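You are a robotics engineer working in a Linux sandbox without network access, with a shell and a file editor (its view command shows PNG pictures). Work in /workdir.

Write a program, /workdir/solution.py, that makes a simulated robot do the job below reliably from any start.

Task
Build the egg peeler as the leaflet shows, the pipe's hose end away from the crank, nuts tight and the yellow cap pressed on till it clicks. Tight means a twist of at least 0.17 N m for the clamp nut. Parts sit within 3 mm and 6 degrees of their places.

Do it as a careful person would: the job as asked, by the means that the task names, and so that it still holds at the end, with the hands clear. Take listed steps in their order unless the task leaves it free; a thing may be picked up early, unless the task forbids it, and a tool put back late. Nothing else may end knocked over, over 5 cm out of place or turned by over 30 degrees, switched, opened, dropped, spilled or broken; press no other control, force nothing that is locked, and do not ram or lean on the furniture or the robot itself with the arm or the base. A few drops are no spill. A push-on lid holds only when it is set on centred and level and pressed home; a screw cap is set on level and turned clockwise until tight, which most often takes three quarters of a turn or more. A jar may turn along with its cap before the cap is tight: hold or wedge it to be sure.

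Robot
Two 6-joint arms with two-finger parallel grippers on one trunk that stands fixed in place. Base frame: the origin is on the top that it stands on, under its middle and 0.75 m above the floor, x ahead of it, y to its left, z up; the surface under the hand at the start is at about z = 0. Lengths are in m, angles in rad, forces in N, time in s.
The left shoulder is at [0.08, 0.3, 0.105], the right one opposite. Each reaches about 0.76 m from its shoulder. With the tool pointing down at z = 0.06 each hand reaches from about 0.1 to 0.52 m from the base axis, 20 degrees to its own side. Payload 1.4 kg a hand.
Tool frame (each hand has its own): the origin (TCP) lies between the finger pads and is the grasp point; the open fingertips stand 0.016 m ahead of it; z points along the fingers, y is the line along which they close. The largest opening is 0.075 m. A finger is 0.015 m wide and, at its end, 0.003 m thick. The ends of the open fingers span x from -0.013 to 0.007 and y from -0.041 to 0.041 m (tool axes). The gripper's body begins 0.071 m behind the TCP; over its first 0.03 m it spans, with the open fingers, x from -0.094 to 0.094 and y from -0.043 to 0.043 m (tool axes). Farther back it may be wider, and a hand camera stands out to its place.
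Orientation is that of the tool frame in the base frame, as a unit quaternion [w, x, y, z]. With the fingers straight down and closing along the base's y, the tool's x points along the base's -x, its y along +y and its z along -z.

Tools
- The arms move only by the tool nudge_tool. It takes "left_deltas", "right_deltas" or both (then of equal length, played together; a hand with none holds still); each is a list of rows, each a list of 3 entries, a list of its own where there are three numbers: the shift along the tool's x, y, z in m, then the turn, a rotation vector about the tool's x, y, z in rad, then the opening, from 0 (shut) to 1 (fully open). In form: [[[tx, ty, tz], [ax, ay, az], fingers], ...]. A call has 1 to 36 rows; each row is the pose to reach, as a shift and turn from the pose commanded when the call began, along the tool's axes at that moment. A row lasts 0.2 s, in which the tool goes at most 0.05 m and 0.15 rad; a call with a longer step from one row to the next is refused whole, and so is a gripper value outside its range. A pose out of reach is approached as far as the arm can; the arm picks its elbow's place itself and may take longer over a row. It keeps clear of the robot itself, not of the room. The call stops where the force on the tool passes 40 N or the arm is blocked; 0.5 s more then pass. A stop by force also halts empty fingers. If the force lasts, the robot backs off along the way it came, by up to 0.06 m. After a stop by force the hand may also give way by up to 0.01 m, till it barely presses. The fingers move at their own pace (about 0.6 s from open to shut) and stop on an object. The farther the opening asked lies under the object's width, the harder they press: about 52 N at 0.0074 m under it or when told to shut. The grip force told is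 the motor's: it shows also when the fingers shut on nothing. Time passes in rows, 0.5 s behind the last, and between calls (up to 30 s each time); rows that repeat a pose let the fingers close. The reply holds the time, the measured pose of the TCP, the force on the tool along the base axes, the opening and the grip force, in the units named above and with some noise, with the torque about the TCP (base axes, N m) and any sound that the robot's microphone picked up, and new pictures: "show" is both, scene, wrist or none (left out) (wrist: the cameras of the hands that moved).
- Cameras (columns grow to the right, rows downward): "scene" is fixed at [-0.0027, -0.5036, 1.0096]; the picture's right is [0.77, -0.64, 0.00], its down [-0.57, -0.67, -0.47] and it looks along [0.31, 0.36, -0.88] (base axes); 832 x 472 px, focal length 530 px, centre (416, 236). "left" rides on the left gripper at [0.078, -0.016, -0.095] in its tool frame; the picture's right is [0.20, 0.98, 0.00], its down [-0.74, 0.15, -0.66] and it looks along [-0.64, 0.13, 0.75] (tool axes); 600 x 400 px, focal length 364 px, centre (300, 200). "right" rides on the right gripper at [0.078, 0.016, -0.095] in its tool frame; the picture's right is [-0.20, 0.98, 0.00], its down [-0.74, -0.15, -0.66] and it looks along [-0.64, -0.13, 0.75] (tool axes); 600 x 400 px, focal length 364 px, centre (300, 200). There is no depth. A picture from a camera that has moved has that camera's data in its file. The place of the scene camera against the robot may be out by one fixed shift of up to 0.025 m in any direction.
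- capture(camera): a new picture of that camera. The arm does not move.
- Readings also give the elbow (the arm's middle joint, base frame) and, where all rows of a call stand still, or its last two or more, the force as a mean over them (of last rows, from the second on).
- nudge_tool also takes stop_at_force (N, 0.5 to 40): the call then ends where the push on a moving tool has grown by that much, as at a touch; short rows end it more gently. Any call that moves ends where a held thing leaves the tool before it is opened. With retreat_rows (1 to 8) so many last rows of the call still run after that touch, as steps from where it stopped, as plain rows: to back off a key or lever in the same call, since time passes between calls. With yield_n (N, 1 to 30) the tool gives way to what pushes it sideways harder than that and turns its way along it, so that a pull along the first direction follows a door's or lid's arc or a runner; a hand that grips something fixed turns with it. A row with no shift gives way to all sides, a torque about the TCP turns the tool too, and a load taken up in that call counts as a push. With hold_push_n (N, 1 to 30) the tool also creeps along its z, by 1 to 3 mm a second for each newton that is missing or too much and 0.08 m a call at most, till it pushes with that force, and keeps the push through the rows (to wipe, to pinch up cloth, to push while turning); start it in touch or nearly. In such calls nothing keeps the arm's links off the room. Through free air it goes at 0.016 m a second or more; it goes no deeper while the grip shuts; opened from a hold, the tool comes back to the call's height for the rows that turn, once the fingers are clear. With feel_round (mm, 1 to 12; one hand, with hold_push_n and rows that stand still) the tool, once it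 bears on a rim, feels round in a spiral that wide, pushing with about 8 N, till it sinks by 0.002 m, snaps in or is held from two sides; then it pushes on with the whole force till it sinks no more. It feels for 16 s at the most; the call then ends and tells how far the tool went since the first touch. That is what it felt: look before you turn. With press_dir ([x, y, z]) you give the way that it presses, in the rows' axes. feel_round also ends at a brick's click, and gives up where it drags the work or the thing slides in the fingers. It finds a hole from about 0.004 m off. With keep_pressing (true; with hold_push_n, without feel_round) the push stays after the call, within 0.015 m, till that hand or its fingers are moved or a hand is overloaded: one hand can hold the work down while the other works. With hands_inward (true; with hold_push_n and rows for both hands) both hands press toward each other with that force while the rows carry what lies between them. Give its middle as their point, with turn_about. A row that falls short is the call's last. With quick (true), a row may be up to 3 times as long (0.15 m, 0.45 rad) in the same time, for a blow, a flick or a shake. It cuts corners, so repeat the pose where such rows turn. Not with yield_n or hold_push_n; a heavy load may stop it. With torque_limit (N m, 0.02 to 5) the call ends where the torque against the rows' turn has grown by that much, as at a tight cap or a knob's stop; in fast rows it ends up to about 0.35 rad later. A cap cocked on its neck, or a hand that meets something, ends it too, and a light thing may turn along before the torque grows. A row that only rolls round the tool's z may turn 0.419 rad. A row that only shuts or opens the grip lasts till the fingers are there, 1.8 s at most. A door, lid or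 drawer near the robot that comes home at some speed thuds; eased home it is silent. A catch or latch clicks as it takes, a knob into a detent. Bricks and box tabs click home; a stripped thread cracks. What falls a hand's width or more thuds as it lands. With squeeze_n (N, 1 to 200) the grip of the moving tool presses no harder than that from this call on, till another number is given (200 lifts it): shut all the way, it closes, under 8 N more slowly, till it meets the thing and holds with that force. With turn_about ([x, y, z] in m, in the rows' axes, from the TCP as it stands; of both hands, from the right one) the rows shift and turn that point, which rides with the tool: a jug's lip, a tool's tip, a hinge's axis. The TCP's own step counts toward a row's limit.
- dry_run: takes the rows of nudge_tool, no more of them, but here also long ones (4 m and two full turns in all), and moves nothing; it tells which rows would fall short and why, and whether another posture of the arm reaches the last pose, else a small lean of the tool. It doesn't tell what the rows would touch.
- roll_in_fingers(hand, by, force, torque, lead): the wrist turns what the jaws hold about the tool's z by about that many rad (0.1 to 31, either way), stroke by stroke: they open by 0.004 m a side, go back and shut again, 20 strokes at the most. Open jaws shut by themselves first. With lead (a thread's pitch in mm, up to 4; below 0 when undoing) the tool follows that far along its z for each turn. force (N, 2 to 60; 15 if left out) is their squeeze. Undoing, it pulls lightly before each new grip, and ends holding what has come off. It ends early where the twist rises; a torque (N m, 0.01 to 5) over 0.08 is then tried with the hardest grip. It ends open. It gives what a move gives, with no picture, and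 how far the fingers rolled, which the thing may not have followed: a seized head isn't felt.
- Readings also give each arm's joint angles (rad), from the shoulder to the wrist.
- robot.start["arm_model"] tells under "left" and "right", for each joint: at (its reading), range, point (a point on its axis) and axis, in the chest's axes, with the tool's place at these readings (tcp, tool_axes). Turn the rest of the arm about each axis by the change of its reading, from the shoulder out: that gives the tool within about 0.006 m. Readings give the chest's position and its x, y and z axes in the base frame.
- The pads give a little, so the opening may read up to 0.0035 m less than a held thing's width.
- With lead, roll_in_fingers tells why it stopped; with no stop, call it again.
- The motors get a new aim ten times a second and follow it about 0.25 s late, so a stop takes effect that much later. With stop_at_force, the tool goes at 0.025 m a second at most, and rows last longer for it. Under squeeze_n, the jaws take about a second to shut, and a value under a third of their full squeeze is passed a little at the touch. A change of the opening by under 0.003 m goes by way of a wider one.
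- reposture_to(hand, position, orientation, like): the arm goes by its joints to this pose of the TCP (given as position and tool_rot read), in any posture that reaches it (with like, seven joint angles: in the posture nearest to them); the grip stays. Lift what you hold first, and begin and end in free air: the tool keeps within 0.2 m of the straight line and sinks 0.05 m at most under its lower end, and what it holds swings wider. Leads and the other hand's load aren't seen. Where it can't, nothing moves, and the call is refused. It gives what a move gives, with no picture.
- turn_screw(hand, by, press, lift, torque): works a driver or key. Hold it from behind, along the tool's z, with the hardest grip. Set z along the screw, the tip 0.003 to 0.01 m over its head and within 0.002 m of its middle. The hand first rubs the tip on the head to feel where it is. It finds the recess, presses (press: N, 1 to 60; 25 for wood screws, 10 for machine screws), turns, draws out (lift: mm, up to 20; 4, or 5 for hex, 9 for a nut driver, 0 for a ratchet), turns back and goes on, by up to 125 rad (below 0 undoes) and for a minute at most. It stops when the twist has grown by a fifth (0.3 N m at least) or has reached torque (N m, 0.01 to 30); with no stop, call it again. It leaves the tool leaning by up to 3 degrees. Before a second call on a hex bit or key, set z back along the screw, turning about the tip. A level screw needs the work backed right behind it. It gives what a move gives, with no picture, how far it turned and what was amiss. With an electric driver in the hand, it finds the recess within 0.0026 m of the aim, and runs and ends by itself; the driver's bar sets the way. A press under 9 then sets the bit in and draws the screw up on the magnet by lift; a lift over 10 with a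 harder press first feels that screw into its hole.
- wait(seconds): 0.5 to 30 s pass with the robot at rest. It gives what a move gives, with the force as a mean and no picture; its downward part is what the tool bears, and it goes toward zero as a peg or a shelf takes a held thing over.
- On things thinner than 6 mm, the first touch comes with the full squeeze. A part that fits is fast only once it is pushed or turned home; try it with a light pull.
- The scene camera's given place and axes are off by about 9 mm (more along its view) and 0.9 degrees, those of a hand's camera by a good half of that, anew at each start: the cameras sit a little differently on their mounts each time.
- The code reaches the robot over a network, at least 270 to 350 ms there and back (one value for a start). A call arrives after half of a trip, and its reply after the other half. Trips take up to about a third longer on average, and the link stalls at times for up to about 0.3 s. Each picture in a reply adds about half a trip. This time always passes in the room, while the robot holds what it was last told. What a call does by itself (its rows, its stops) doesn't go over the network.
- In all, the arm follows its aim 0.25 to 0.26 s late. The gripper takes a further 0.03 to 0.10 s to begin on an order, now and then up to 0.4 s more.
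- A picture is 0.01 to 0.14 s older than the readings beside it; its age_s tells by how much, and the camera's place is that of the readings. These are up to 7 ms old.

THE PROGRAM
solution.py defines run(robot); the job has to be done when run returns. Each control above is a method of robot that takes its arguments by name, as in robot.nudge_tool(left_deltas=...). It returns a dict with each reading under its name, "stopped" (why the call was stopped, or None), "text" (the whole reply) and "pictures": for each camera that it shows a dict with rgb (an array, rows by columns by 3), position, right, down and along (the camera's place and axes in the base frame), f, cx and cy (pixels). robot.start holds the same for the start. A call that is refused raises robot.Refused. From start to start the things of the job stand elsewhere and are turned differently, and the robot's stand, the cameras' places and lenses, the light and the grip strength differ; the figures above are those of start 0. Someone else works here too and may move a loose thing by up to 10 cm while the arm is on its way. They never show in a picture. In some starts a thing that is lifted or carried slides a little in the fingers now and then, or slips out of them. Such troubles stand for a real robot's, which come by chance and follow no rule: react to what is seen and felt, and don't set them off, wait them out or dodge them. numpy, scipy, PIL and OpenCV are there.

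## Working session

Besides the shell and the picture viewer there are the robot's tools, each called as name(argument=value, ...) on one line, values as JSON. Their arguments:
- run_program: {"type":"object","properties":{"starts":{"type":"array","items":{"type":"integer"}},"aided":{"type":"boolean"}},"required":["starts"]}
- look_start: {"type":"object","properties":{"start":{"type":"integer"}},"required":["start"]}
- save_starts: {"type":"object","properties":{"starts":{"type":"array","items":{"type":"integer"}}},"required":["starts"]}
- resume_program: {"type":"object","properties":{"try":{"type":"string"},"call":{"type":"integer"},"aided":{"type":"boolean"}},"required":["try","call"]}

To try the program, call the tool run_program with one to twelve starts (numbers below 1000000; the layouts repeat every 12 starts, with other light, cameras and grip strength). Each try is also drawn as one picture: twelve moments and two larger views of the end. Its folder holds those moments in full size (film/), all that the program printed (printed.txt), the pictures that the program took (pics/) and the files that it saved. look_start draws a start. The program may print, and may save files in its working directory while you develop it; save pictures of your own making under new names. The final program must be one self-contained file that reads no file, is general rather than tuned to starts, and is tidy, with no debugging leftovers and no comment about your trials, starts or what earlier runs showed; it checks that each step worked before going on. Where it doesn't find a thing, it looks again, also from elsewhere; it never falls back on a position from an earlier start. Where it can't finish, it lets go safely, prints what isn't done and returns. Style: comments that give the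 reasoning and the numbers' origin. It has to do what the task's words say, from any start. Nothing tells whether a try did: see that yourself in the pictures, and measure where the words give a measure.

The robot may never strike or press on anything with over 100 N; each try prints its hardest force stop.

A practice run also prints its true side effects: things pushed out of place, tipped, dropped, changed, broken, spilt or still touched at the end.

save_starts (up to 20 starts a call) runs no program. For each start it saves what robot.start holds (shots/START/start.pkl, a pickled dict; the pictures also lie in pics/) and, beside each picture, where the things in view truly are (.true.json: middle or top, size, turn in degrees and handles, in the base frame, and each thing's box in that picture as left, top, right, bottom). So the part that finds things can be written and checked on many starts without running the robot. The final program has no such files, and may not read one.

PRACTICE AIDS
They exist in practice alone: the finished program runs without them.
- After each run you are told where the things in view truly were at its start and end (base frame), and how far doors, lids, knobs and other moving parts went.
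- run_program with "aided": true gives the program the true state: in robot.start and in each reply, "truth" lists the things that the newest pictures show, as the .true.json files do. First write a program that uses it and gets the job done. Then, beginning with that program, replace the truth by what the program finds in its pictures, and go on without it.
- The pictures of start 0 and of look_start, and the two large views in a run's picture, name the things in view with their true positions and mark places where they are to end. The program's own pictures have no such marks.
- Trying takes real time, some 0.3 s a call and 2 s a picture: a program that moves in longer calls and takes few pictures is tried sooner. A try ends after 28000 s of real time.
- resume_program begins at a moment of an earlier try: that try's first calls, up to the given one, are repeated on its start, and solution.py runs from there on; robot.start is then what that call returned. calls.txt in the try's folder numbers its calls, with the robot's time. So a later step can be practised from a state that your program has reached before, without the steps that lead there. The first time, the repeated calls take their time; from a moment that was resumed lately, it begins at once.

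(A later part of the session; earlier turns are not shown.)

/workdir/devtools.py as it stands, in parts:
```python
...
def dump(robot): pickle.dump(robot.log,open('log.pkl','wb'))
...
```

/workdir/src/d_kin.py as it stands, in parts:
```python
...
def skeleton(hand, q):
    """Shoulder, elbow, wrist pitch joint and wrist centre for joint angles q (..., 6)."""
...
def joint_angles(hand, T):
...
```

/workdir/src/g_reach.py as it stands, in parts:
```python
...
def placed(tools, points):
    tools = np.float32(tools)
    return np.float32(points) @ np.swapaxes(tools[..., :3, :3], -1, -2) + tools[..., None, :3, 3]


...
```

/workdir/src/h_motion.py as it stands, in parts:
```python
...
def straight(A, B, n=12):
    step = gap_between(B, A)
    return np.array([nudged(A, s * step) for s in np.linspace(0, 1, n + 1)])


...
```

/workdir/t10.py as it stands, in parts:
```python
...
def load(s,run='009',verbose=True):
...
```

```bash
cd /workdir; cat src/e_arm.py src/f_scene.py
```

```text
# ---------------------------------------------------------------- one arm and its calibration

def sag(hand, q):
    """How far the joints give under the arm's weight, unseen by the motors. The masses (kg) are
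    estimates; the give (degrees per N m) was fitted to camera measurements along with them."""
    shoulder, elbow, pitch, wrist = np.moveaxis(skeleton(hand, q), -2, 0)
    T = tool_pose(hand, q)
    gripper = T[..., :3, 3] + T[..., :3, :3] @ np.array([-0.04, 0, -0.11])
    masses = [((shoulder + elbow) / 2, 1.0), ((elbow + pitch) / 2, 1.0), (wrist, 0.6), (gripper, 0.9)]
    outward = turns(2, q[..., 0])[..., :3, 0]
    moments = [sum(mass * ((X - joint) * outward).sum(-1) for X, mass in masses[k:])
               for k, joint in enumerate((shoulder, elbow, pitch))]
    twist = np.cross(gripper - wrist, -0.9 * EZ)
    yaw_axis = (turns(2, q[..., 0]) @ turns(1, q[..., 1:4].sum(-1)))[..., :3, 0]
    moments += [(twist * yaw_axis).sum(-1), (twist * T[..., :3, 2]).sum(-1)]
    return np.stack([0 * moments[0], *moments], -1) * 9.8 * DEG * np.array([0, 0.08, 0.07, 0.24, 1.18, 2.7])


# What is calibrated for each arm, and how much it is expected to be off: the zeros of the six
# joints, the camera's mount (shift and turn), and the shift and tilt of the arm's foot.
ERROR_SPREAD = np.r_[np.array([0.5, 0.4, 0.4, 3, 2.2, 3]) * DEG, [0.5 * MM] * 3, [0.25 * DEG] * 3,
                     [2.5 * MM] * 3, [0.35 * DEG] * 2]
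FOOT_TILT = np.array([0, -1.2 * DEG])  # the part of that tilt which every calibration finds
STIFFNESS = np.array([80, 80, 80, 10, 10, 10])  # N m per rad: a joint's torque over its lag behind the aim


class Arm:
    """The state of one arm. `joints` and `aim` are in the motors' terms, which are some degrees
    off; `true_tool` and `joints_for` translate between those and true poses."""

    def __init__(self, hand, start):
        self.hand = hand
        self.read(start)
        self.aim = self.reading  # where the tool is meant to be
        self.order = self.reading  # what the robot has been told to that end
        self.unsure = False  # whether a stop or a push may have left the robot's own aim off that
        self.first_joints = self.joints
        self.measured_mount = camera_mount(hand)
        self.set_errors(np.zeros(len(ERROR_SPREAD)))
        self.opening = 1.0
        self.load = None  # the thing in the fingers
        self.hold = None  # its pose in the tool frame
        self.width = 0.0  # the opening at which they closed on it
        self.spare = 0.0  # how much wider they can open there
        self.taken_at = None  # the tool's pose when they closed
        self.setbacks = []  # tool poses at which something did not work

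    def read(self, reply):
        w, x, y, z = reply[self.hand + "_tool_rot"]
        R = Rotation.from_quat([x, y, z, w]).as_matrix()
        picture = reply.get("pictures", {}).get(self.hand)
        if picture is not None:  # the camera's axes are told with one more digit than the tool's
            axes = np.transpose([picture["right"], picture["down"], picture["along"]])
            R = Rotation.from_matrix(axes).as_matrix() @ camera_mount(self.hand)[:3, :3].T
        self.reading = pose(R, reply[self.hand + "_position"])
        self.joints = joint_angles(self.hand, self.reading)
        self.motors = reply[self.hand + "_joint angles"]
        self.gap = reply[self.hand + "_finger_gap"]
        self.force = np.array(reply[self.hand + "_contact_force"])
        self.torque = np.array(reply[self.hand + "_wrist_torque"])

    def set_errors(self, errors):
        self.errors = errors
        errors = errors * ERROR_SPREAD
        self.zeros = errors[:6]
        self.mount = nudged(self.measured_mount, errors[6:12])
        self.foot = pose(rot(np.r_[FOOT_TILT + errors[15:], 0]))
        # The readings are true, within millimetres, for the TCP in its starting posture.
        off = tool_pose(self.hand, self.first_joints) - self.true_tool(self.first_joints)
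        self.foot[:3, 3] = off[:3, 3] + errors[12:15]

    def true_tool(self, q):
        return self.foot @ tool_pose(self.hand, q + self.zeros + sag(self.hand, q))

    def joints_for(self, T):
        q = joint_angles(self.hand, inv(self.foot) @ T) - self.zeros
        return q - sag(self.hand, q)

    def lead(self, q, force, point):
        """How far the joints' aims have to be from the postures q for a point of the tool to push
        with that force. Just aiming beyond it would also push sideways, as the wrist is soft."""
        X = tool_pose(self.hand, q[..., None, :] + 1e-3 * np.eye(7, 6)) @ np.r_[point, 1]
        return (X[..., :6, :3] - X[..., 6:, :3]) @ force / 1e-3 / STIFFNESS

    def orders(self, aims):
        """What to tell the robot for the tool to get to these poses; it doesn't know of the load."""
        if not (self.load and self.load.kind.weight):
            return aims
        q = joint_angles(self.hand, aims)
        return tool_pose(self.hand, q + self.lead(q, self.load.kind.weight * EZ, self.hold[:3, 3]))

    def ease(self, q):
        """The joints' ends hold both for what the motors count and for where the joints truly
        stand; the latter may use 0.02 of the 0.035 rad that the stated ranges keep in hand."""
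        return np.minimum(ease(q), ease(joint_angles(self.hand, self.true_tool(q))) + 0.02)

    @property
    def tool(self):
        return self.true_tool(self.joints)

    def reluctance(self, tools):
        """A cost for poses within some 3 cm and 15 degrees of one that has failed, or under it."""
        cost = np.zeros(len(tools))
        for T in self.setbacks:
            scale = np.array([[0.37, 0.37, 0.37, size] for size in (0.03, 0.03, 0.15)])
            apart = (((tools - T)[:, :3] / scale) ** 2).sum((1, 2))
            cost += 5 * np.exp(-apart)
        return cost

    @property
    def grips(self):
        """Whether shut fingers have anything between them; the thinnest part is 3.8 mm."""
        return self.gap > 1.2 * MM

    def held(self, view):
        """The load as something that hides part of a view."""
        return [(self.load.shape, view.tool @ self.hold)] if self.load else []

    def load_points(self):
        return None if self.load is None else apply(self.hold, self.load.shape.edges[::4, :3])


Sighting = namedtuple("Sighting", "arm joints seen weight")


def sighting(view, match):
    """The frame as one picture shows it."""
    # 0.4 mm and 0.12 degrees are what the model of the arm leaves unexplained.
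    variance = np.linalg.inv(match.certainty + leeway(30, 30, 6, 10)) \
        + np.linalg.inv(leeway(0.4, 0.4, 0.12, 0.12))
    weight = np.linalg.cholesky(np.linalg.inv(variance)).T
    return Sighting(view.arm, view.joints, inv(view.pose) @ match.pose, weight)


def calibrate(arms, sightings):
    """Find the arms' errors with which all sightings agree on where the frame stands, flat on the
    table, and return that place. Weights fall with the residual, so that a wrong sighting
    does little harm."""
    joints, seen, weights = (np.array([getattr(s, name) for s in sightings])
                             for name in ("joints", "seen", "weight"))
    n = len(ERROR_SPREAD) * len(arms)

    def frame_poses(x):
        found = np.zeros_like(seen)
        for arm, errors in zip(arms, np.split(x[:n], len(arms))):
            arm.set_errors(errors)
            own = np.array([s.arm is arm for s in sightings])
            found[own] = arm.true_tool(joints[own]) @ arm.mount @ seen[own]
        return found

    def residuals(x):
        found = frame_poses(x)
        off = np.c_[found[:, :3, 3] - [*x[n:n + 2] * MM, 0], rotvec(found[:, :3, :3] @ rot(-EZ * x[-1] * DEG))]
        return np.r_[(weights @ off[..., None]).ravel(), x[:n]]

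    x = np.concatenate([arm.errors for arm in arms])
    first = frame_poses(x)[0]
    x = np.r_[x, first[:2, 3] / MM, heading(first[:, 0]) / DEG]
    for round_ in range(7):
        r = residuals(x)
        if round_ < 2:
            J = np.transpose([(residuals(x + 0.01 * e) - r) / 0.01 for e in np.eye(len(x))])
        worst = np.linalg.norm(r[:-n].reshape(-1, 6), axis=1)
        w = np.r_[np.repeat(1 / (1 + (worst / 4) ** 2 * (round_ > 0)), 6), np.ones(n)]
        x = x - np.linalg.solve((J.T * w) @ J, (J.T * w) @ r)
    frame_poses(x)
    return shift(*x[-3:-1] * MM) @ turn(EZ, x[-1] * DEG)


# ---------------------------------------------------------------- what lies where

def laid_flat(T):
    return shift(*T[:2, 3]) @ turn(EZ, heading(T[:, 0]))


class Thing:
    """Something on the table. A part that has been fitted has a `seat`: its pose on the frame."""

    def __init__(self, kind, T, belief=0.0):
        self.kind, self.shape, self.pose, self.belief = kind, kind.shape, T, belief
        self.seat = None
        self.held = False

    @property
    def place(self):
        return self.pose[:3, 3]

    def overlaps(self, other):
        if np.linalg.norm(self.place - other.place) > self.kind.radius + other.kind.radius:
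            return False
        return any(np.mean(a.shape.depth(apply(inv(a.pose) @ b.pose, b.shape.body)) > -2.5 * MM) > 0.45
                   for a, b in ((self, other), (other, self)))


# The robot's own fixed parts: the camera mast and the column of each arm.
MAST = Shape([post(0, 0, 56, (0, 60)), post(0, 0, 36, (60, 900))])
ARM_FOOT = Shape([post(0, 0, 42, (0, 70))])
ROBOT_PARTS = [(MAST, np.eye(4))] + [(ARM_FOOT, shift(*BASE[hand])) for hand in HANDS]


class Relief:
    """The height of the table and all that stands on it, in cells of 1 mm. What is clear of it
    can be reached from straight above."""

    LOW, SIZE = np.array([-0.3, -0.9]), (1200, 1800)

    def __init__(self, bodies):
        self.height = np.zeros(self.SIZE, np.float32)
        for shape, T in bodies:
            for solid in shape.solids:
                self._add(solid, T)
        self._widened = {0: self.height}

    def _add(self, solid, T):
        corners = (apply(T, solid.corners)[:, :2] - self.LOW) / MM
        low = np.clip(np.ceil(corners.min(0)).astype(int), 0, self.SIZE)
        high = np.clip(np.floor(corners.max(0)).astype(int) + 1, 0, self.SIZE)
        x, y = (np.float32(self.LOW[k] + MM * np.arange(low[k], high[k])) for k in (0, 1))
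        top = np.full((len(x), len(y)), 9, np.float32)
        bottom = -top
        for nx, ny, nz, d in np.float32(solid.planes @ inv(T)):
            level = -(nx * x[:, None] + (ny * y + d)) / (nz if abs(nz) > 1e-5 else np.float32(1e-5))
            if nz >= -1e-5:
                np.minimum(top, level, out=top)
            else:
                np.maximum(bottom, level, out=bottom)
        window = self.height[low[0]:high[0], low[1]:high[1]]
        np.maximum(window, np.where(top >= bottom, top, 0), out=window)

    def under(self, X, widen=0):
        """The greatest height within `widen` mm of each point."""
        if widen not in self._widened:
            self._widened[widen] = cv2.dilate(self.height, np.ones((2 * widen + 1,) * 2, np.uint8))
        i, j = (np.clip((X[..., k] - self.LOW[k]) / MM + 0.5, 0, self.SIZE[k] - 1).astype(np.int32)
                for k in (0, 1))
        return self._widened[widen][i, j]

    def clearance(self, X, widen=0):
        return (X[..., 2] - self.under(X, widen)).min(-1)


class Scene:
    """All that has been found, and the means to find the rest in pictures."""

    def __init__(self):
        self.things = []
        self.mirages = []  # things once believed in, that a closer look did not bear out

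    def of(self, kind):
        return [thing for thing in self.things if thing.kind is kind]

    @property
    def frame(self):
        return self.of(FRAME)[0]

    def missing(self, kinds):
        return [kind for kind in kinds if len(self.of(kind)) < kind.count]

    @property
    def fitted(self):
        return [thing for thing in self.things if thing.seat is not None]

    def loose(self, kind):
        return [thing for thing in self.of(kind) if thing.seat is None]

    def assembly(self):
        return Group([(FRAME.shape, np.eye(4))] + [(thing.shape, thing.seat) for thing in self.fitted])

    def move_frame(self, T):
        self.frame.pose = T
        for thing in self.fitted:
            thing.pose = T @ thing.seat

    def bodies(self, without=()):
        return (ROBOT_PARTS + [(WALL, leaflet.pose) for leaflet in self.of(LEAFLET)]
                + [(thing.shape, thing.pose) for thing in self.things if thing not in without and not thing.held])

    def hiders(self, view, T, radius, without=()):
        """The bodies that may stand between the camera and something at T."""
        sight = T[:3, 3] - view.eye
        kept = []
        for shape, where in self.bodies(without):
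            to = apply(where, shape.corners.mean(0)) - view.eye
            off = to - sight * np.clip(to @ sight / (sight @ sight), 0, 1)
            if np.linalg.norm(off) < radius + shape.radius and shape is not WALL:
                kept.append((shape, where))
        return kept

    def ground(self, xy):
        """The height of the table, or of the tray or the frame's plate that lies there."""
        for kind, top in ((TRAY, 8 * MM), (FRAME, PLATE_TOP * MM)):
            for thing in self.of(kind):
                if kind.shape.depth(apply(inv(thing.pose), [[*xy, thing.place[2] + top - MM]]))[0] > 0:
                    return top
        return 0.0

    def at_rest(self, kind, T):
        """How a part comes to rest that is let go on the ground at T, flat or leaning a little."""
        rest = kind.rest_like(T)
        up = rest[2, :3] if kind.spin is None or abs(rest[2, :3] @ kind.spin) > 0.9 else T[2, :3]
        up = up * np.sign(up @ T[2, :3])
        return pose(swing(T[:3, :3] @ up, EZ) @ T[:3, :3], (*T[:2, 3], self.ground(T[:2, 3]) + rest[2, 3]))

    def first_fit(self, view, kind, T):
        """Bring a rough find down to its ground and fit it; parts also lean on edges and pegs."""
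        if kind in PARTS:
            sight = T[:3, 3] - view.eye
            T = shift(*sight * self.ground(T[:2, 3]) / sight[2]) @ T
            hiders = self.hiders(view, T, kind.radius, self.of(TRAY))
            return rate(view, kind, T, hiders, (3, 2, 1.3, 0.8), leeway(8, 3, 12, 10))
        return rate(view, kind, T, ROBOT_PARTS, (8, 5, 3, 1.5, 0.8), leeway(25, 1, 0.3, 8))

    def weigh(self, kind, T, views):
        """A thing at about T as all views together show it, with how well they bear it out."""
        total, information, pull = 0, leeway(20, 5, 15, 15), np.zeros(6)
        weight = 0.35 if kind.radius < 0.03 else 0.1  # a small shape fits by chance more easily
        body = apply(T, kind.shape.body)
        worths = [view.shows(body).mean() ** 2 * min(1, (0.4 / np.linalg.norm(T[:3, 3] - view.eye)) ** 3)
                  for view in views]
        for k in np.argsort(worths)[::-1][:min(5, np.count_nonzero(worths))]:
            view = views[k]
            hiders = self.hiders(view, T, kind.radius, self.of(TRAY)) if kind in PARTS else ROBOT_PARTS
            match = rate(view, kind, T, hiders, (4, 2.2, 1.2, 0.8), leeway(4, 3, 5, 4))
            worth = match.share ** 2 * min(1, (0.4 / np.linalg.norm(T[:3, 3] - view.eye)) ** 3)
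            total, weight = total + worth * match.score, weight + worth
            if match.score > 0.4:
                known = np.linalg.inv(np.linalg.inv(match.certainty + leeway(40, 40, 60, 60))
                                      + np.linalg.inv(leeway(1.5, 1.5, 0.5, 0.5)))
                information, pull = information + known, pull + known @ gap_between(match.pose, T)
        T = nudged(T, np.linalg.solve(information, pull))
        return Thing(kind, T if kind in PARTS else laid_flat(T), total / weight)

    def candidates(self, kind, rest, views, overheads):
        rough = sorted(((score, T, overhead.view) for overhead in overheads
                        for score, T in overhead.search(kind, rest) if score > 0.28), key=lambda entry: -entry[0])
        tried, found = [], []
        for _, T, view in rough[:10 + 8 * kind.count]:
            if any(kind.apart(T, other) < 9 * MM for other in tried):
                continue
            match = self.first_fit(view, kind, T)
            if match.score > 0.33 and self.has_room(Thing(kind, match.pose)):
                found.append(self.weigh(kind, match.pose, views))
                tried += [T, found[-1].pose] * bool(match.score > 0.6)
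        if kind is LEAFLET and found:  # its long edges fit as well when it is taken too far to one side
            T = max(found, key=lambda thing: thing.belief).pose
            found += [self.weigh(kind, T @ shift(y=y), views) for y in np.arange(-0.3, 0.31, 0.02)]
        return found

    def cradled(self, kind, views):
        places = [tray.pose @ shift(*np.array(place) * MM) @ turn(EZ, side * np.pi / 2)
                  for tray in self.of(TRAY) for place in CRADLED.get(kind, ()) for side in BOTH]
        return [self.weigh(kind, T, views) for T in places]

    def admit(self, found, least):
        for thing in sorted(found, key=lambda thing: -thing.belief):
            doubt = 0.13 * sum(other.kind is thing.kind and thing.overlaps(other) for other in self.mirages)
            if thing.belief > least + doubt and self.missing([thing.kind]) and self.has_room(thing):
                if thing.kind is TRAY:
                    thing.shape = FITTED_TRAYS["left" if thing.place[1] > 0 else "right"]
                self.things.append(thing)

    def find(self, kinds, views, overheads, least):
        """Add what is missing of these kinds and is borne out at least that well. Large things
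        come first, so that none of their features is taken for a small thing, and the usual way
        of lying before the others."""
        doubtful = []
        for kind in sorted(self.missing(kinds), key=lambda kind: -kind.radius):
            found = self.cradled(kind, views)
            self.admit(found, max(least, CERTAIN))
            for rest in range(len(kind.rests)):
                if self.missing([kind]):
                    found += self.candidates(kind, rest, views, overheads)
                    self.admit(found, max(least, CERTAIN))
            doubtful += found
        self.admit(doubtful, least)

    def has_room(self, thing):
        if thing.kind in PARTS and any(np.mean(TRAY_RIM.depth(apply(inv(tray.pose) @ thing.pose, thing.shape.body))
                                               > -2 * MM) > 0.45 for tray in self.of(TRAY)):
            return False
        solid = [other for other in self.things if other.kind is not TRAY or thing.kind is TRAY]
        return not any(thing.overlaps(other) for other in solid if not other.held)


def rate(view, kind, T, hiders, blurs, prior):
    """Fit a model and mark it down for as much of it as has the wrong colour."""
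    match = fit(view, kind.shape, T, prior, blurs, hiders)
    body = apply(match.pose, kind.shape.body)
    body = body[view.shows(body, hiders)]
    colour = view.colour_at(body, kind.colour).mean() if len(body) > 2 else 0.5
    return match._replace(score=match.score * (0.4 + 0.6 * ramp(colour, 0, 0.6)))


CERTAIN = 0.56
```

```bash
cd /workdir; cat src/h_motion.py; cat t58.py; cat bench.py
```

```text
# ---------------------------------------------------------------- moving the arms

class Trouble(Exception):
    """A step did not work out; the job looks again and decides what to do about it."""


class Missing(Trouble):
    """A thing is not where it was thought to be."""

    def __init__(self, thing):
        super().__init__(f"the {thing.kind.name} is not where it was")
        self.thing = thing


class Awkward(Trouble):
    """No grasp has been found that gets a thing to its seat."""

    def __init__(self, thing):
        super().__init__(f"no hand can take the {thing.kind.name}")
        self.thing = thing


ROW_SHIFT, ROW_TURN, MOST_ROWS = 0.047, 0.142, 36  # just inside the limits of nudge_tool
LIFTED = np.array([0, -0.25, 1.55, 1.35, 0, 0])  # a posture with the hand high over everything


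def strides(tools):
    """The lengths of the steps along a path of poses, in rows at full speed."""
    moved = np.linalg.norm(np.diff(tools[..., :3, 3], axis=-2), axis=-1)
    cosine = ((tools[..., 1:, :3, :3] * tools[..., :-1, :3, :3]).sum((-1, -2)) - 1) / 2
    return np.maximum(moved / ROW_SHIFT, np.arccos(np.clip(cosine, -1, 1)) / ROW_TURN)


def through(postures, n):
    """A path with n steps from each posture (along the second last axis) to the next."""
    legs = np.linspace(postures[..., :-1, :], postures[..., 1:, :], n, endpoint=False, axis=-2)
    return np.concatenate([legs.reshape(*postures.shape[:-2], -1, 6), postures[..., -1:, :]], axis=-2)


def straight(A, B, n=12):
    step = gap_between(B, A)
    return np.array([nudged(A, s * step) for s in np.linspace(0, 1, n + 1)])


def paced(hand, path, pace, rows=None):
    """Rows along a path of postures that start and end gently and peak at `pace` of full speed."""
    if not np.isfinite(path).all():
        raise Trouble("a pose is out of reach")
    along = np.r_[0, np.cumsum(strides(tool_pose(hand, path)) + 1e-9)]
    rows = rows or int(1.45 * along[-1] / pace) + 2
    speed = np.r_[np.sin(np.pi * (np.arange(rows) + 0.5) / rows) ** 0.75, 0]  # a last row to come to rest
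    at = along[-1] * np.cumsum(speed) / speed.sum()
    return tool_pose(hand, np.transpose([np.interp(at, along, angles) for angles in path.T]))


def ways_up(q):
    """Postures over q, from q itself to ones that clear everything. An arm that points far
    inward may also have to swing forward, as drawing it back brings the hand to the mast."""
    high = LIFTED + q * [1, 0, 0, 0, 0, 1]
    ways = [(0, 0, 0), (0, 0.1, 0), (0, 0.22, 0), (0, 0.4, 0), (0.2, 0.08, 0), (0.5, 0.1, 0), (1, 0, 0)]
    ways += [(0, 0.15, 0.15), (0, 0.25, 0.4), (0, 0.45, 0.3)] * bool(abs(q[0]) > 1)
    return np.array([q + share * (high - q) - [ahead * np.sign(q[0]), back, 0, 0, 0, 0] for share, back, ahead in ways])


def deltas(rows):
    """The arguments that tell the robot to take each arm through its poses."""
    return {arm.hand + "_deltas": [[T[:3, 3].tolist(), rotvec(T[:3, :3]).tolist(), arm.opening]
                                   for T in inv(arm.order) @ arm.orders(poses)] for arm, poses in rows.items()}


class Rig:
    """The robot's controls. Poses handed to it are true poses; see Arm."""

    def __init__(self, robot):
        self.robot = robot
        self.arms = [Arm(hand, robot.start) for hand in HANDS]
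        self.stopped = ""  # why the last move was cut short
        self.heard = ""  # the sounds since this was last emptied

    def nudge(self, **arguments):
        try:
            reply = self.robot.nudge_tool(**arguments)
        except self.robot.Refused as refusal:
            raise Trouble(f"a move was refused: {refusal}") from None
        for arm in self.arms:
            arm.read(reply)
        self.pictures = reply.get("pictures")
        self.heard += reply.get("heard") or ""
        return reply

    def play(self, rows, show="none", **options):
        """Run rows, given per arm as poses in the motors' terms; tell whether all went through."""
        length = max(len(poses) for poses in rows.values())
        for first in range(0, length, MOST_ROWS):
            part = {arm: poses[np.minimum(np.arange(first, min(first + MOST_ROWS, length)), len(poses) - 1)]
                    for arm, poses in rows.items()}
            reply = self.nudge(show=show, **deltas(part), **options)
            short = [arm for arm in rows if any(key.startswith(arm.hand + " hand out of reach") for key in reply)]
            self.stopped = reply["stopped"] or "out of reach" * bool(short)
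            for arm, poses in part.items():
                arm.aim, arm.order = poses[-1], arm.orders(poses[-1])
                if reply["stopped"] or arm in short:  # then the robot aims at about where it is
                    arm.aim, arm.order, arm.unsure = arm.reading, arm.reading, True
            if self.stopped:
                return False
        return True

    def can_reach(self, arm, q):
        """Whether the robot would let the arm go on to this posture; it has limits of its own."""
        path = tool_pose(arm.hand, np.linspace(joint_angles(arm.hand, arm.aim), q, 7)[1:])
        return "fall short" not in self.robot.dry_run(**deltas({arm: path}))["text"]

    def renew_aim(self, arm):
        """Make the robot's aim the one that is counted with here. Only for free air, and for
        postures from which the robot has no cause to change to another."""
        x, y, z, w = Rotation.from_matrix(arm.order[:3, :3]).as_quat().tolist()
        try:
            arm.read(self.robot.reposture_to(hand=arm.hand, position=arm.order[:3, 3].tolist(),
                                             orientation=[w, x, y, z], like=arm.motors))
        except self.robot.Refused:
            return
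        arm.unsure = False

    def led(self, arm, tools, keep):
        """Postures for a path that begins at the tool, and ends with a share of the lead that the
        aim has over it. What friction adds to that lead is chance, the rest of it lasts."""
        path = arm.joints_for(tools)
        if joint_room(path[1:]).min() < -0.02:
            arm.setbacks.append(tools[-1])
            raise Trouble("a pose is out of reach")
        return path + np.linspace(1, keep, len(path))[:, None] * (joint_angles(arm.hand, arm.aim) - path[0])

    def glide(self, arm, T, pace=0.3, keep=0.5, **options):
        return self.play({arm: paced(arm.hand, self.led(arm, straight(arm.tool, T), keep), pace)}, **options)

    def aim_at(self, arm, q, pace):
        arm.unsure = True
        return self.play({arm: paced(arm.hand, np.array([joint_angles(arm.hand, arm.aim), q]), pace)})

    def push(self, arm, T, force, place=None):
        """With the tool held up at T, the load is to push with that force at its middle or at a place."""
        q, point = arm.joints_for(T), arm.hold[:3, 3] if place is None else apply(inv(T), place)
        return self.aim_at(arm, q + arm.lead(q, force, point), 0.18)

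    def relax(self, arm):
        """Bring the aim back to the hand, so that it presses on nothing."""
        self.aim_at(arm, arm.joints, 0.3)

    def settle(self, arm, T, within):
        """Reach T closely: the joints' friction leaves each move about a millimetre off."""
        for _ in range(4):
            off = gap_between(T, arm.tool)
            if np.linalg.norm(off[:3]) < within and np.linalg.norm(off[3:]) < 12 * within:
                return
            if not self.glide(arm, T) or np.linalg.norm(arm.force) > 12:
                break
        if np.linalg.norm(gap_between(T, arm.tool)[:3]) > 3.5 * MM:
            note("   settle", gap_between(T, arm.tool) * U, arm.joints * 10, arm.force, arm.torque * 10, self.stopped[:90])
            arm.setbacks.append(T)
            raise Trouble("the hand does not get where it should")

    def route(self, arm, goal, relief):
        """The cheapest of some ways through the air, by its length and by how close it passes."""
        start = joint_angles(arm.hand, arm.aim)
        paths = through(np.array([[start, a, b, goal] for a in ways_up(start) for b in ways_up(goal)]), 12)
        paths = paths[joint_room(paths[:, 2:-2]).min(1) > min(0.01, joint_room(start), joint_room(goal)) - 1e-6]
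        tools = arm.true_tool(paths)
        steps = strides(tools)
        load = arm.load_points()
        near, wide = (clearance(relief, tools, arm.gap, widen, load) for widen in (1, 9))
        allowed = np.minimum(near[:, [0, -1]].min(1, keepdims=True), 0) - 1.5 * MM
        low = np.minimum(wide, tools[..., 2, 3] - 0.06)  # small things may lie where none is known
        risk = np.clip(0.025 - low, 0, 0.04) + 2 * np.maximum(crowding(arm.hand, paths), 0)
        cost = (steps * (1 + 150 * (risk[:, 1:] + risk[:, :-1]))).sum(1) + 1e4 * (near < allowed).any(1)
        if cost.min() >= 1e4:
            arm.setbacks.append(arm.true_tool(goal))
            raise Trouble("there is no clear way")
        return paths[cost.argmin()]

    def travel(self, goals):
        """Move arms through the air; each has a goal posture and a relief to keep clear of."""
        rows = {arm: paced(arm.hand, self.route(arm, *goal), 0.75 if arm.load else 0.95)
                for arm, goal in goals.items()}
        if not self.play(rows):
            for arm, (q, _) in goals.items():
                arm.setbacks.append(arm.true_tool(q))
            raise Trouble("a move was cut short: " + self.stopped)
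        for arm, (q, _) in goals.items():
            lag = np.linalg.norm((arm.aim - arm.reading)[:3, 3])
            if (arm.unsure or lag > 2.5 * MM) and arm.ease(q) > 0.05:
                self.renew_aim(arm)

    def grip(self, arm, gap):
        arm.opening = float(np.clip(gap / FULL_GAP, 0, 1))
        self.play({arm: arm.aim[None]})

    def looks(self, arms):
        self.play({arm: arm.aim[None] for arm in arms}, show="wrist")
        return [View(self.pictures[arm.hand], arm, arm.joints, arm.gap) for arm in arms]

    def look(self, arm):
        return self.looks([arm])[0]
from devtools import *
import re,collections
D=pickle.load(open('runs/028_start9/dry.pkl','rb')); c=collections.Counter(); out=[]
for h,mode,op,rows,text in D:
    m=re.search(r'\(row (\d+): ([^;]*);',text)
    if not m: c[(mode,'ok' if 'fall short' not in text else text[:60])]+=1; out.append((h,mode,op,rows[3:],None)); continue
    k=int(m[1])-1; c[(mode,m[2],k<=3)]+=1
    if k>3 and 'body' in m[2]: out.append((h,mode,op,rows[3:k],rows[k]))
for k,v in sorted(c.items(),key=str): print(k,v)
pickle.dump(out,open('dry2.pkl','wb'))
for mode in (0,1,2):
    x=np.array([crowding(h,joint_angles(h,b))*1000 for h,m,op,g,b in out if b is not None and m==mode]); y=np.array([crowding(h,joint_angles(h,g)).max()*1000 for h,m,op,g,b in out if b is None and m==mode])
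    print(mode,len(x),np.percentile(x,[0,2,10,25,50,75,90,100]),len(y),np.percentile(y,[50,90,100]))
from devtools import *
def guard_bench(J,rounds=3,trials=4):
    rng=np.random.default_rng(1); steps=STAGES[6]; res=[]
    fl=Hands.fit_load; err=[np.zeros(6)]
    def fit_load(s,view):
        a=view.arm; T=a.tool@a.hold
        if getattr(a,'bias',None) is not None: a.hold=a.hold@inv(a.bias)
        fl(s,view)
        a.bias=nudged(np.eye(4),err[0]); a.hold=a.hold@a.bias
    Hands.fit_load=fit_load
    for k in range(rounds*2):
        step=steps[k%2]
        try:
            if step in J.placed:
                thing=J.placed.pop(step); thing.seat=None
                if k>=4: step=step
            else: thing=min(J.scene.loose(GUARD),key=lambda t:J.plan(t,step,False).cost)
            for _ in range(3):
                err[0]=np.zeros(6)
                for a in J.arms: a.bias=None
                carry=J.pick(thing,step); arm=carry.arm
                if carry.stop is None: break
                J.set_down(arm,carry.stop)
            for t in range(trials):
                err[0]=rng.uniform(-1,1,6)*[2,1.3,1,0,1,0.6]/U*(0<t<trials-1)
                ok=J.slot_in(arm,step,J.bring(arm,step),0)
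                lib.note('TRIAL',k,t,arm.hand,err[0]*U,ok); res.append('+' if ok else '-')
                if t<trials-1 or not ok:
                    J.relax(arm); J.rise(arm,step.entry+0.015-J.height(arm,step))
            if not ok: J.insert(arm,step)
            arm.setbacks.append(arm.tool); arm.setbacks.append(arm.tool)
            J.let_go(arm); J.check_seat(arm,thing,step); J.placed[step]=thing; res.append(' ')
        except Trouble as e:
            lib.note('TROUBLE',e); res.append('! ')
            try: J.recover(e)
            except Trouble: pass
    print(''.join(res))
def dry_bench(robot,seconds=1300):
    J=Job(robot); J.park(J.arms); rng=np.random.default_rng(2); out=[]; t0=time.time(); import re
    while time.time()-t0<seconds and len(out)<4000:
        arm=J.arms[int(rng.random()<0.25)]; h=arm.hand; o=HANDS[h=='left']; mode=rng.choice(3,p=[0.55,0.33,0.12])
        ang=rng.uniform(-np.pi*0.62,np.pi*0.62); d=np.array([np.cos(ang),np.sin(ang),0])
        if mode==0: c=BASE[h]+d*rng.uniform(0.02,0.12)+EZ*rng.choice([rng.uniform(0.01,0.06),rng.uniform(0.01,0.2)]); away=d*0.16+EZ*0.03
        elif mode==1:
            c=BASE[o]+[rng.uniform(-0.03,0.1),SIDE[h]*rng.uniform(0.02,0.17),rng.uniform(-0.01,0.03)]; away=np.array([0.05,SIDE[h]*0.05,0.09])*rng.uniform(0.5,1.3,3)
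        else: c=d*0.05+EZ*rng.uniform(0.01,0.1); away=d*0.16
        tilt=rng.uniform(0,50*DEG); ta=rng.uniform(0,2*np.pi)
        R=rot(tilt*np.array([np.cos(ta),np.sin(ta),0]))@rot(EZ*rng.uniform(0,2*np.pi))@rot(EY*np.pi)
        T=np.array([pose(R,c+s*away) for s in np.linspace(1,0,32)]); q=joint_angles(h,T); room=joint_room(q)
        n=int(np.argmax(np.r_[room<0.03,True]))
        if n<14 or crowding(h,q[0])>-0.005: continue
        high=LIFTED+q[0]*[1,0,0,0,0,1]; high[0]=np.clip(high[0],-0.9,0.9)
        rows=np.r_[tool_pose(h,np.array([(arm.joints+high)/2,high,(high+q[0])/2])),T[:n]]
        arm.opening=float(rng.choice([0.25,0.4,1.0]))
        try: text=robot.dry_run(**deltas({arm:rows}))['text']
        except robot.Refused as e: text='refused '+str(e)
        out.append((h,mode,arm.opening,rows,text))
        if len(out)%100==0: pickle.dump(out,open('dry.pkl','wb'))
    pickle.dump(out,open('dry.pkl','wb')); print(len(out),out[0][-1])
```

```bash
cd /workdir; cat > t59.py <<'E'
from devtools import *
import matplotlib
E
python -c "import matplotlib" ; cat > t59.py <<'E'
from devtools import *
D=pickle.load(open('dry2.pkl','rb'))
import collections
print(collections.Counter((h,m,b is None) for h,m,op,g,b in D))
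# free-space carving: draw lowest height of finger points of good poses (mirror to the right arm's side)
def pts(T,op):
    g=op*FULL_GAP/2
    P=np.vstack([TIP_POINTS+[0,g,0],(TIP_POINTS+[0,g,0])*[1,-1,1],ROOT_POINTS+[0,g,0],(ROOT_POINTS+[0,g,0])*[1,-1,1],BODY_POINTS])
    return placed(T,P).reshape(-1,3)
img=np.full((500,700),300.)
img2=np.full((500,700),300.)
for h,m,op,g,b in D:
    if not len(g): continue
    X=pts(g,op)*1000
    X[:,1]=-np.abs(X[:,1])
    i=(X[:,0]+150).astype(int); j=(-X[:,1]).astype(int); ok=(i>=0)&(i<500)&(j<700)
    own=m==0
    np.minimum.at(img if m!=0 else img2,(i[ok],j[ok]),X[ok,2])
out=[]
for im in (img,img2):
    im=cv2.erode(im,np.ones((3,3)))
    c=cv2.applyColorMap(np.clip((im+20)*2,0,255).astype(np.uint8),cv2.COLORMAP_JET)
    for x in range(-100,350,50): cv2.line(c,(0,x+150),(699,x+150),(255,255,255),1); cv2.putText(c,str(x),(0,x+148),0,0.4,(255,255,255))
    for y in range(0,700,50): cv2.line(c,(y,0),(y,499),(255,255,255),1); cv2.putText(c,str(y),(y,12),0,0.4,(255,255,255))
    out.append(c[:,:600])
cv2.imwrite('v/a.png',np.hstack(out))
E
python t59.py
```

```text
Counter({('left', 0, False): 1060, ('right', 0, False): 344, ('left', 0, True): 163, ('left', 1, False): 118, ('left', 1, True): 85, ('left', 2, False): 84, ('right', 0, True): 68, ('right', 1, True): 42, ('right', 1, False): 38, ('right', 2, False): 26, ('left', 2, True): 16, ('right', 2, True): 6})Traceback (most recent call last):
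  File "<string>", line 1, in <module>
    import matplotlib
ModuleNotFoundError: No module named 'matplotlib'
```

View /workdir/v/a.png

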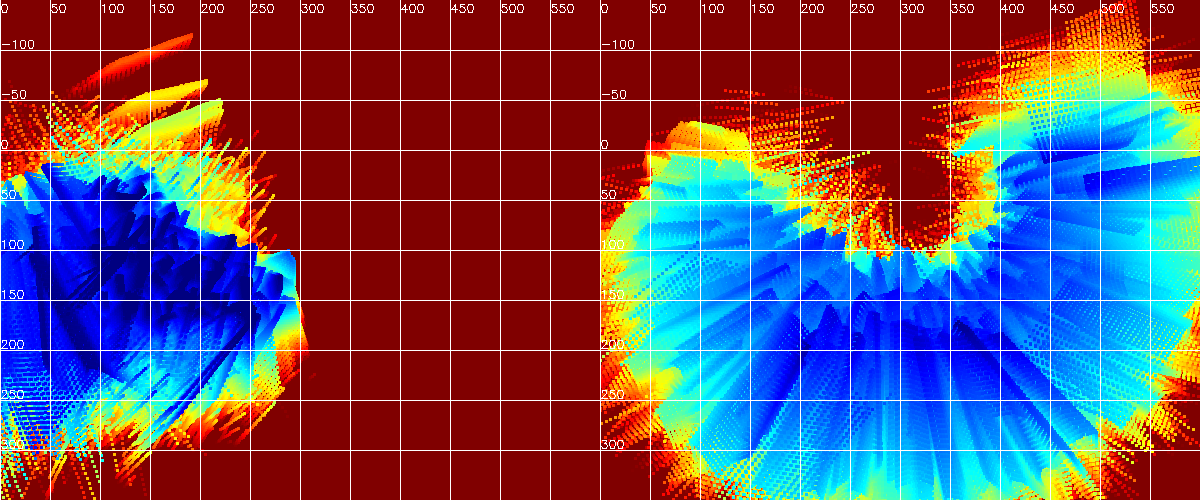

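View /workdir/start0/pics/000_scene.png

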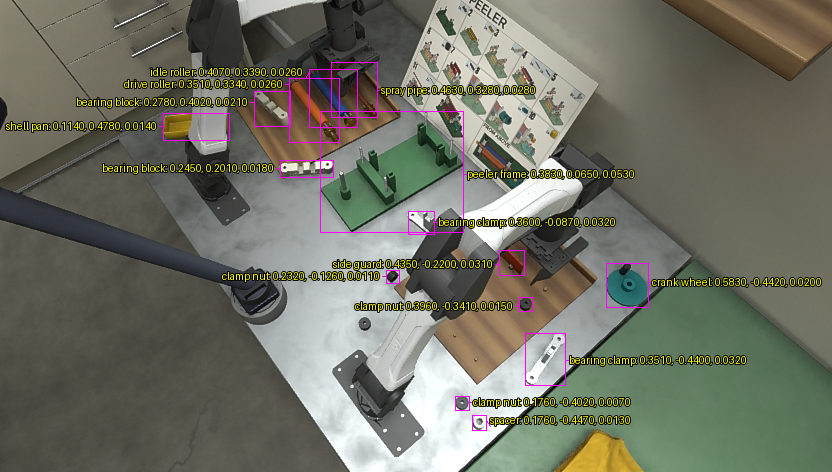

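```bash
cd /workdir; cat > t60.py <<'E'
from devtools import *
from scipy.optimize import least_squares
D=pickle.load(open('dry2.pkl','rb'))
# samples: boundary (mid of last good and first bad) and good ones
B=[];G=[]
for h,m,op,g,b in D:
    if b is not None and len(g): B.append((h,m,op,straight(g[-1],b,2)[1]))
    idx=[len(g)-1] if b is None else []
    idx+=list(range(len(g)-4,-1,-6))
    G+=[(h,m,op,g[i]) for i in idx]
def prep(S):
    T=np.array([s[3] for s in S]); sd=np.array([SIDE[s[0]] for s in S]); op=np.array([s[2] for s in S]); m=np.array([s[1] for s in S])
    sk=np.array([skeleton(s[0],joint_angles(s[0],s[3])) for s in S])*1000
    T=T.copy(); T[:,:3,3]*=1000
    return T,sd,op,m,sk
PB,PG=prep(B),prep(G[::2])
print(len(B),len(G))
names=dict(tipx=0,tipy=5,tipg=1,tipz=5,tipr=10, rootx=-20,rooty=15,rootg=1,rootz=-45,rootr=20, bx=-70,by=20,bz=-85,br=25, cx=80,cy=15,cz=-95,cr=30, wx=-44,wz=-120,wr=50,
           b2x=60,b2y=20,b2z=-85,b2r=20,w2r=50,
           plx=40,ply=100,plz=10,plo=0, colr=40,colz=60, shr=45,shz=0, uar=40, mr=35,mbr=55,mbz=50,far=35)
keys=list(names); x0=np.array([names[k] for k in keys],float)
def seg(X,a,b):
    d=(b-a)[:,None]; t=np.clip(((X-a[:,None])*d).sum(-1)/(d*d).sum(-1),0,1); return np.linalg.norm(X-a[:,None]-t[...,None]*d,axis=-1)
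def dist(x,P,full=False):
    p=dict(zip(keys,x)); T,sd,op,m,sk=P; g=op*37.5; o=np.ones(len(T))
    pts=[];rad=[]
    for s in (1,-1):
        pts+=[np.c_[p['tipx']*o,s*(p['tipy']+g*p['tipg']),p['tipz']*o],np.c_[p['rootx']*o,s*(p['rooty']+g*p['rootg']),p['rootz']*o],np.c_[p['bx']*o,s*p['by']*o,p['bz']*o],np.c_[p['b2x']*o,s*p['b2y']*o,p['b2z']*o]]
        rad+=[p['tipr'],p['rootr'],p['br'],p['b2r']]
    pts+=[np.c_[p['cx']*o,-sd*p['cy'],p['cz']*o],np.c_[p['wx']*o,0*o,p['wz']*o],np.c_[-44*o,0*o,-166*o]]; rad+=[p['cr'],p['wr'],p['w2r']]
    X=np.stack(pts,1); X=X@np.swapaxes(T[:,:3,:3],1,2)+T[:,None,:3,3]; rad=np.array(rad)
    own=np.c_[60*o,300*sd,0*o]; oth=np.c_[60*o,-300*sd,0*o]; Z=np.array([0,0,1.])
    F=X*[1,1,1]; F[...,1]=np.abs(F[...,1])
    e=np.abs(F-[60+p['plo'],300,0])-[p['plx'],p['ply'],p['plz']]; e[...,2]=F[...,2]-p['plz']
    plate=np.linalg.norm(np.maximum(e,0),axis=-1)+np.minimum(e.max(-1),0)
    col=seg(F,own*0+[60,300,-100],own*0+[60,300,p['colz']])-p['colr']
    sh=np.linalg.norm(X-(sk[:,0]+Z*p['shz'])[:,None],axis=-1)-p['shr']
    ua=seg(X,sk[:,0],sk[:,1])-p['uar']
    mast=np.linalg.norm(X[...,:2],axis=-1)-p['mr']
    e=np.stack([np.linalg.norm(X[...,:2],axis=-1)-p['mbr'],X[...,2]-p['mbz']],-1); mb=np.linalg.norm(np.maximum(e,0),axis=-1)+np.minimum(e.max(-1),0)
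    d=np.stack([plate,col,sh,ua,mast,mb],-1)-rad[:,None]
    fa=np.linalg.norm(np.linspace(sk[:,1],sk[:,2],7)[...,:2],axis=-1).min(0)-p['far']-p['mr']
    d=np.c_[d.reshape(len(T),-1),fa]
    return d if full else d.min(1)
def res(x): return np.r_[dist(x,PB),np.minimum(dist(x,PG),0)*0.7,(x-x0)*np.where(np.abs(x0)==1,5,0.05)]
best=None; rng=np.random.default_rng(0)
for k in range(4):
    r=least_squares(res,(x0 if best is None else best.x)+rng.normal(size=len(x0))*(k>0)*np.where(np.abs(x0)==1,0.1,6),loss='soft_l1',f_scale=3,max_nfev=40,diff_step=None)
    print(r.cost,flush=True)
    if best is None or r.cost<best.cost: best=r
x=best.x; print({k:round(v,1) for k,v in zip(keys,x.tolist())})
d=dist(x,PB)
for m in range(3): print(m,np.percentile(d[PB[3]==m],[0,2,10,50,90,98,100]).round(0))
print('good',np.percentile(dist(x,PG),[0,1,5]))
import collections
a=dist(x,PB,True).argmin(1); hn='tip root b b2 tip root b b2 cam w w2 fa'.split(); rn='plate col sh ua mast mb'.split()
print(collections.Counter((hn[i//6],rn[i%6]) for i in a).most_common())
pickle.dump(x,open('crowd.pkl','wb'))
E
time python t60.py
```

```text
1670 7308
9220.077423701063
9184.676894861219
9394.402229264386
9174.437698959799
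{'tipx': -4.5, 'tipy': 38.1, 'tipg': -0.0, 'tipz': -2.0, 'tipr': 41.1, 'rootx': -5.4, 'rooty': 48.5, 'rootg': -0.0, 'rootz': -58.4, 'rootr': 46.6, 'bx': -64.7, 'by': 34.6, 'bz': -63.8, 'br': 60.5, 'cx': 81.1, 'cy': 19.5, 'cz': -111.2, 'cr': 47.3, 'wx': -41.0, 'wz': -135.1, 'wr': 59.4, 'b2x': 64.5, 'b2y': 48.0, 'b2z': -80.3, 'b2r': -6.0, 'w2r': 47.6, 'plx': 11.8, 'ply': 81.6, 'plz': 41.6, 'plo': 1.4, 'colr': 15.7, 'colz': 102.0, 'shr': 17.4, 'shz': -0.8, 'uar': 12.4, 'mr': -21.9, 'mbr': 17.3, 'mbz': 59.3, 'far': 35.2}
0 [-19.  -9.  -5.   0.   4.   7.  11.]
1 [-12. -11.  -6.   2.   8.  11.  14.]
2 [-19. -13.  -9.   0.   8.  10.  11.]
good [-19.96   0.19   7.84]
[(('tip', 'plate'), 452), (('root', 'sh'), 344), (('cam', 'ua'), 283), (('cam', 'sh'), 121), (('b', 'sh'), 101), (('b', 'plate'), 74), (('tip', 'sh'), 70), (('root', 'plate'), 67), (('tip', 'mb'), 44), (('cam', 'mast'), 30), (('cam', 'plate'), 19), (('root', 'mb'), 19), (('cam', 'mb'), 9), (('w', 'sh'), 8), (('b', 'mb'), 7), (('b', 'mast'), 4), (('b2', 'sh'), 4), (('root', 'ua'), 3), (('root', 'mast'), 3), (('b', 'col'), 2), (('root', 'col'), 1), (('tip', 'col'), 1), (('w2', 'mast'), 1), (('b2', 'col'), 1), (('w', 'mast'), 1), (('b2', 'ua'), 1)]
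real	1m55.519s
user	1m54.621s
sys	0m0.494s
```

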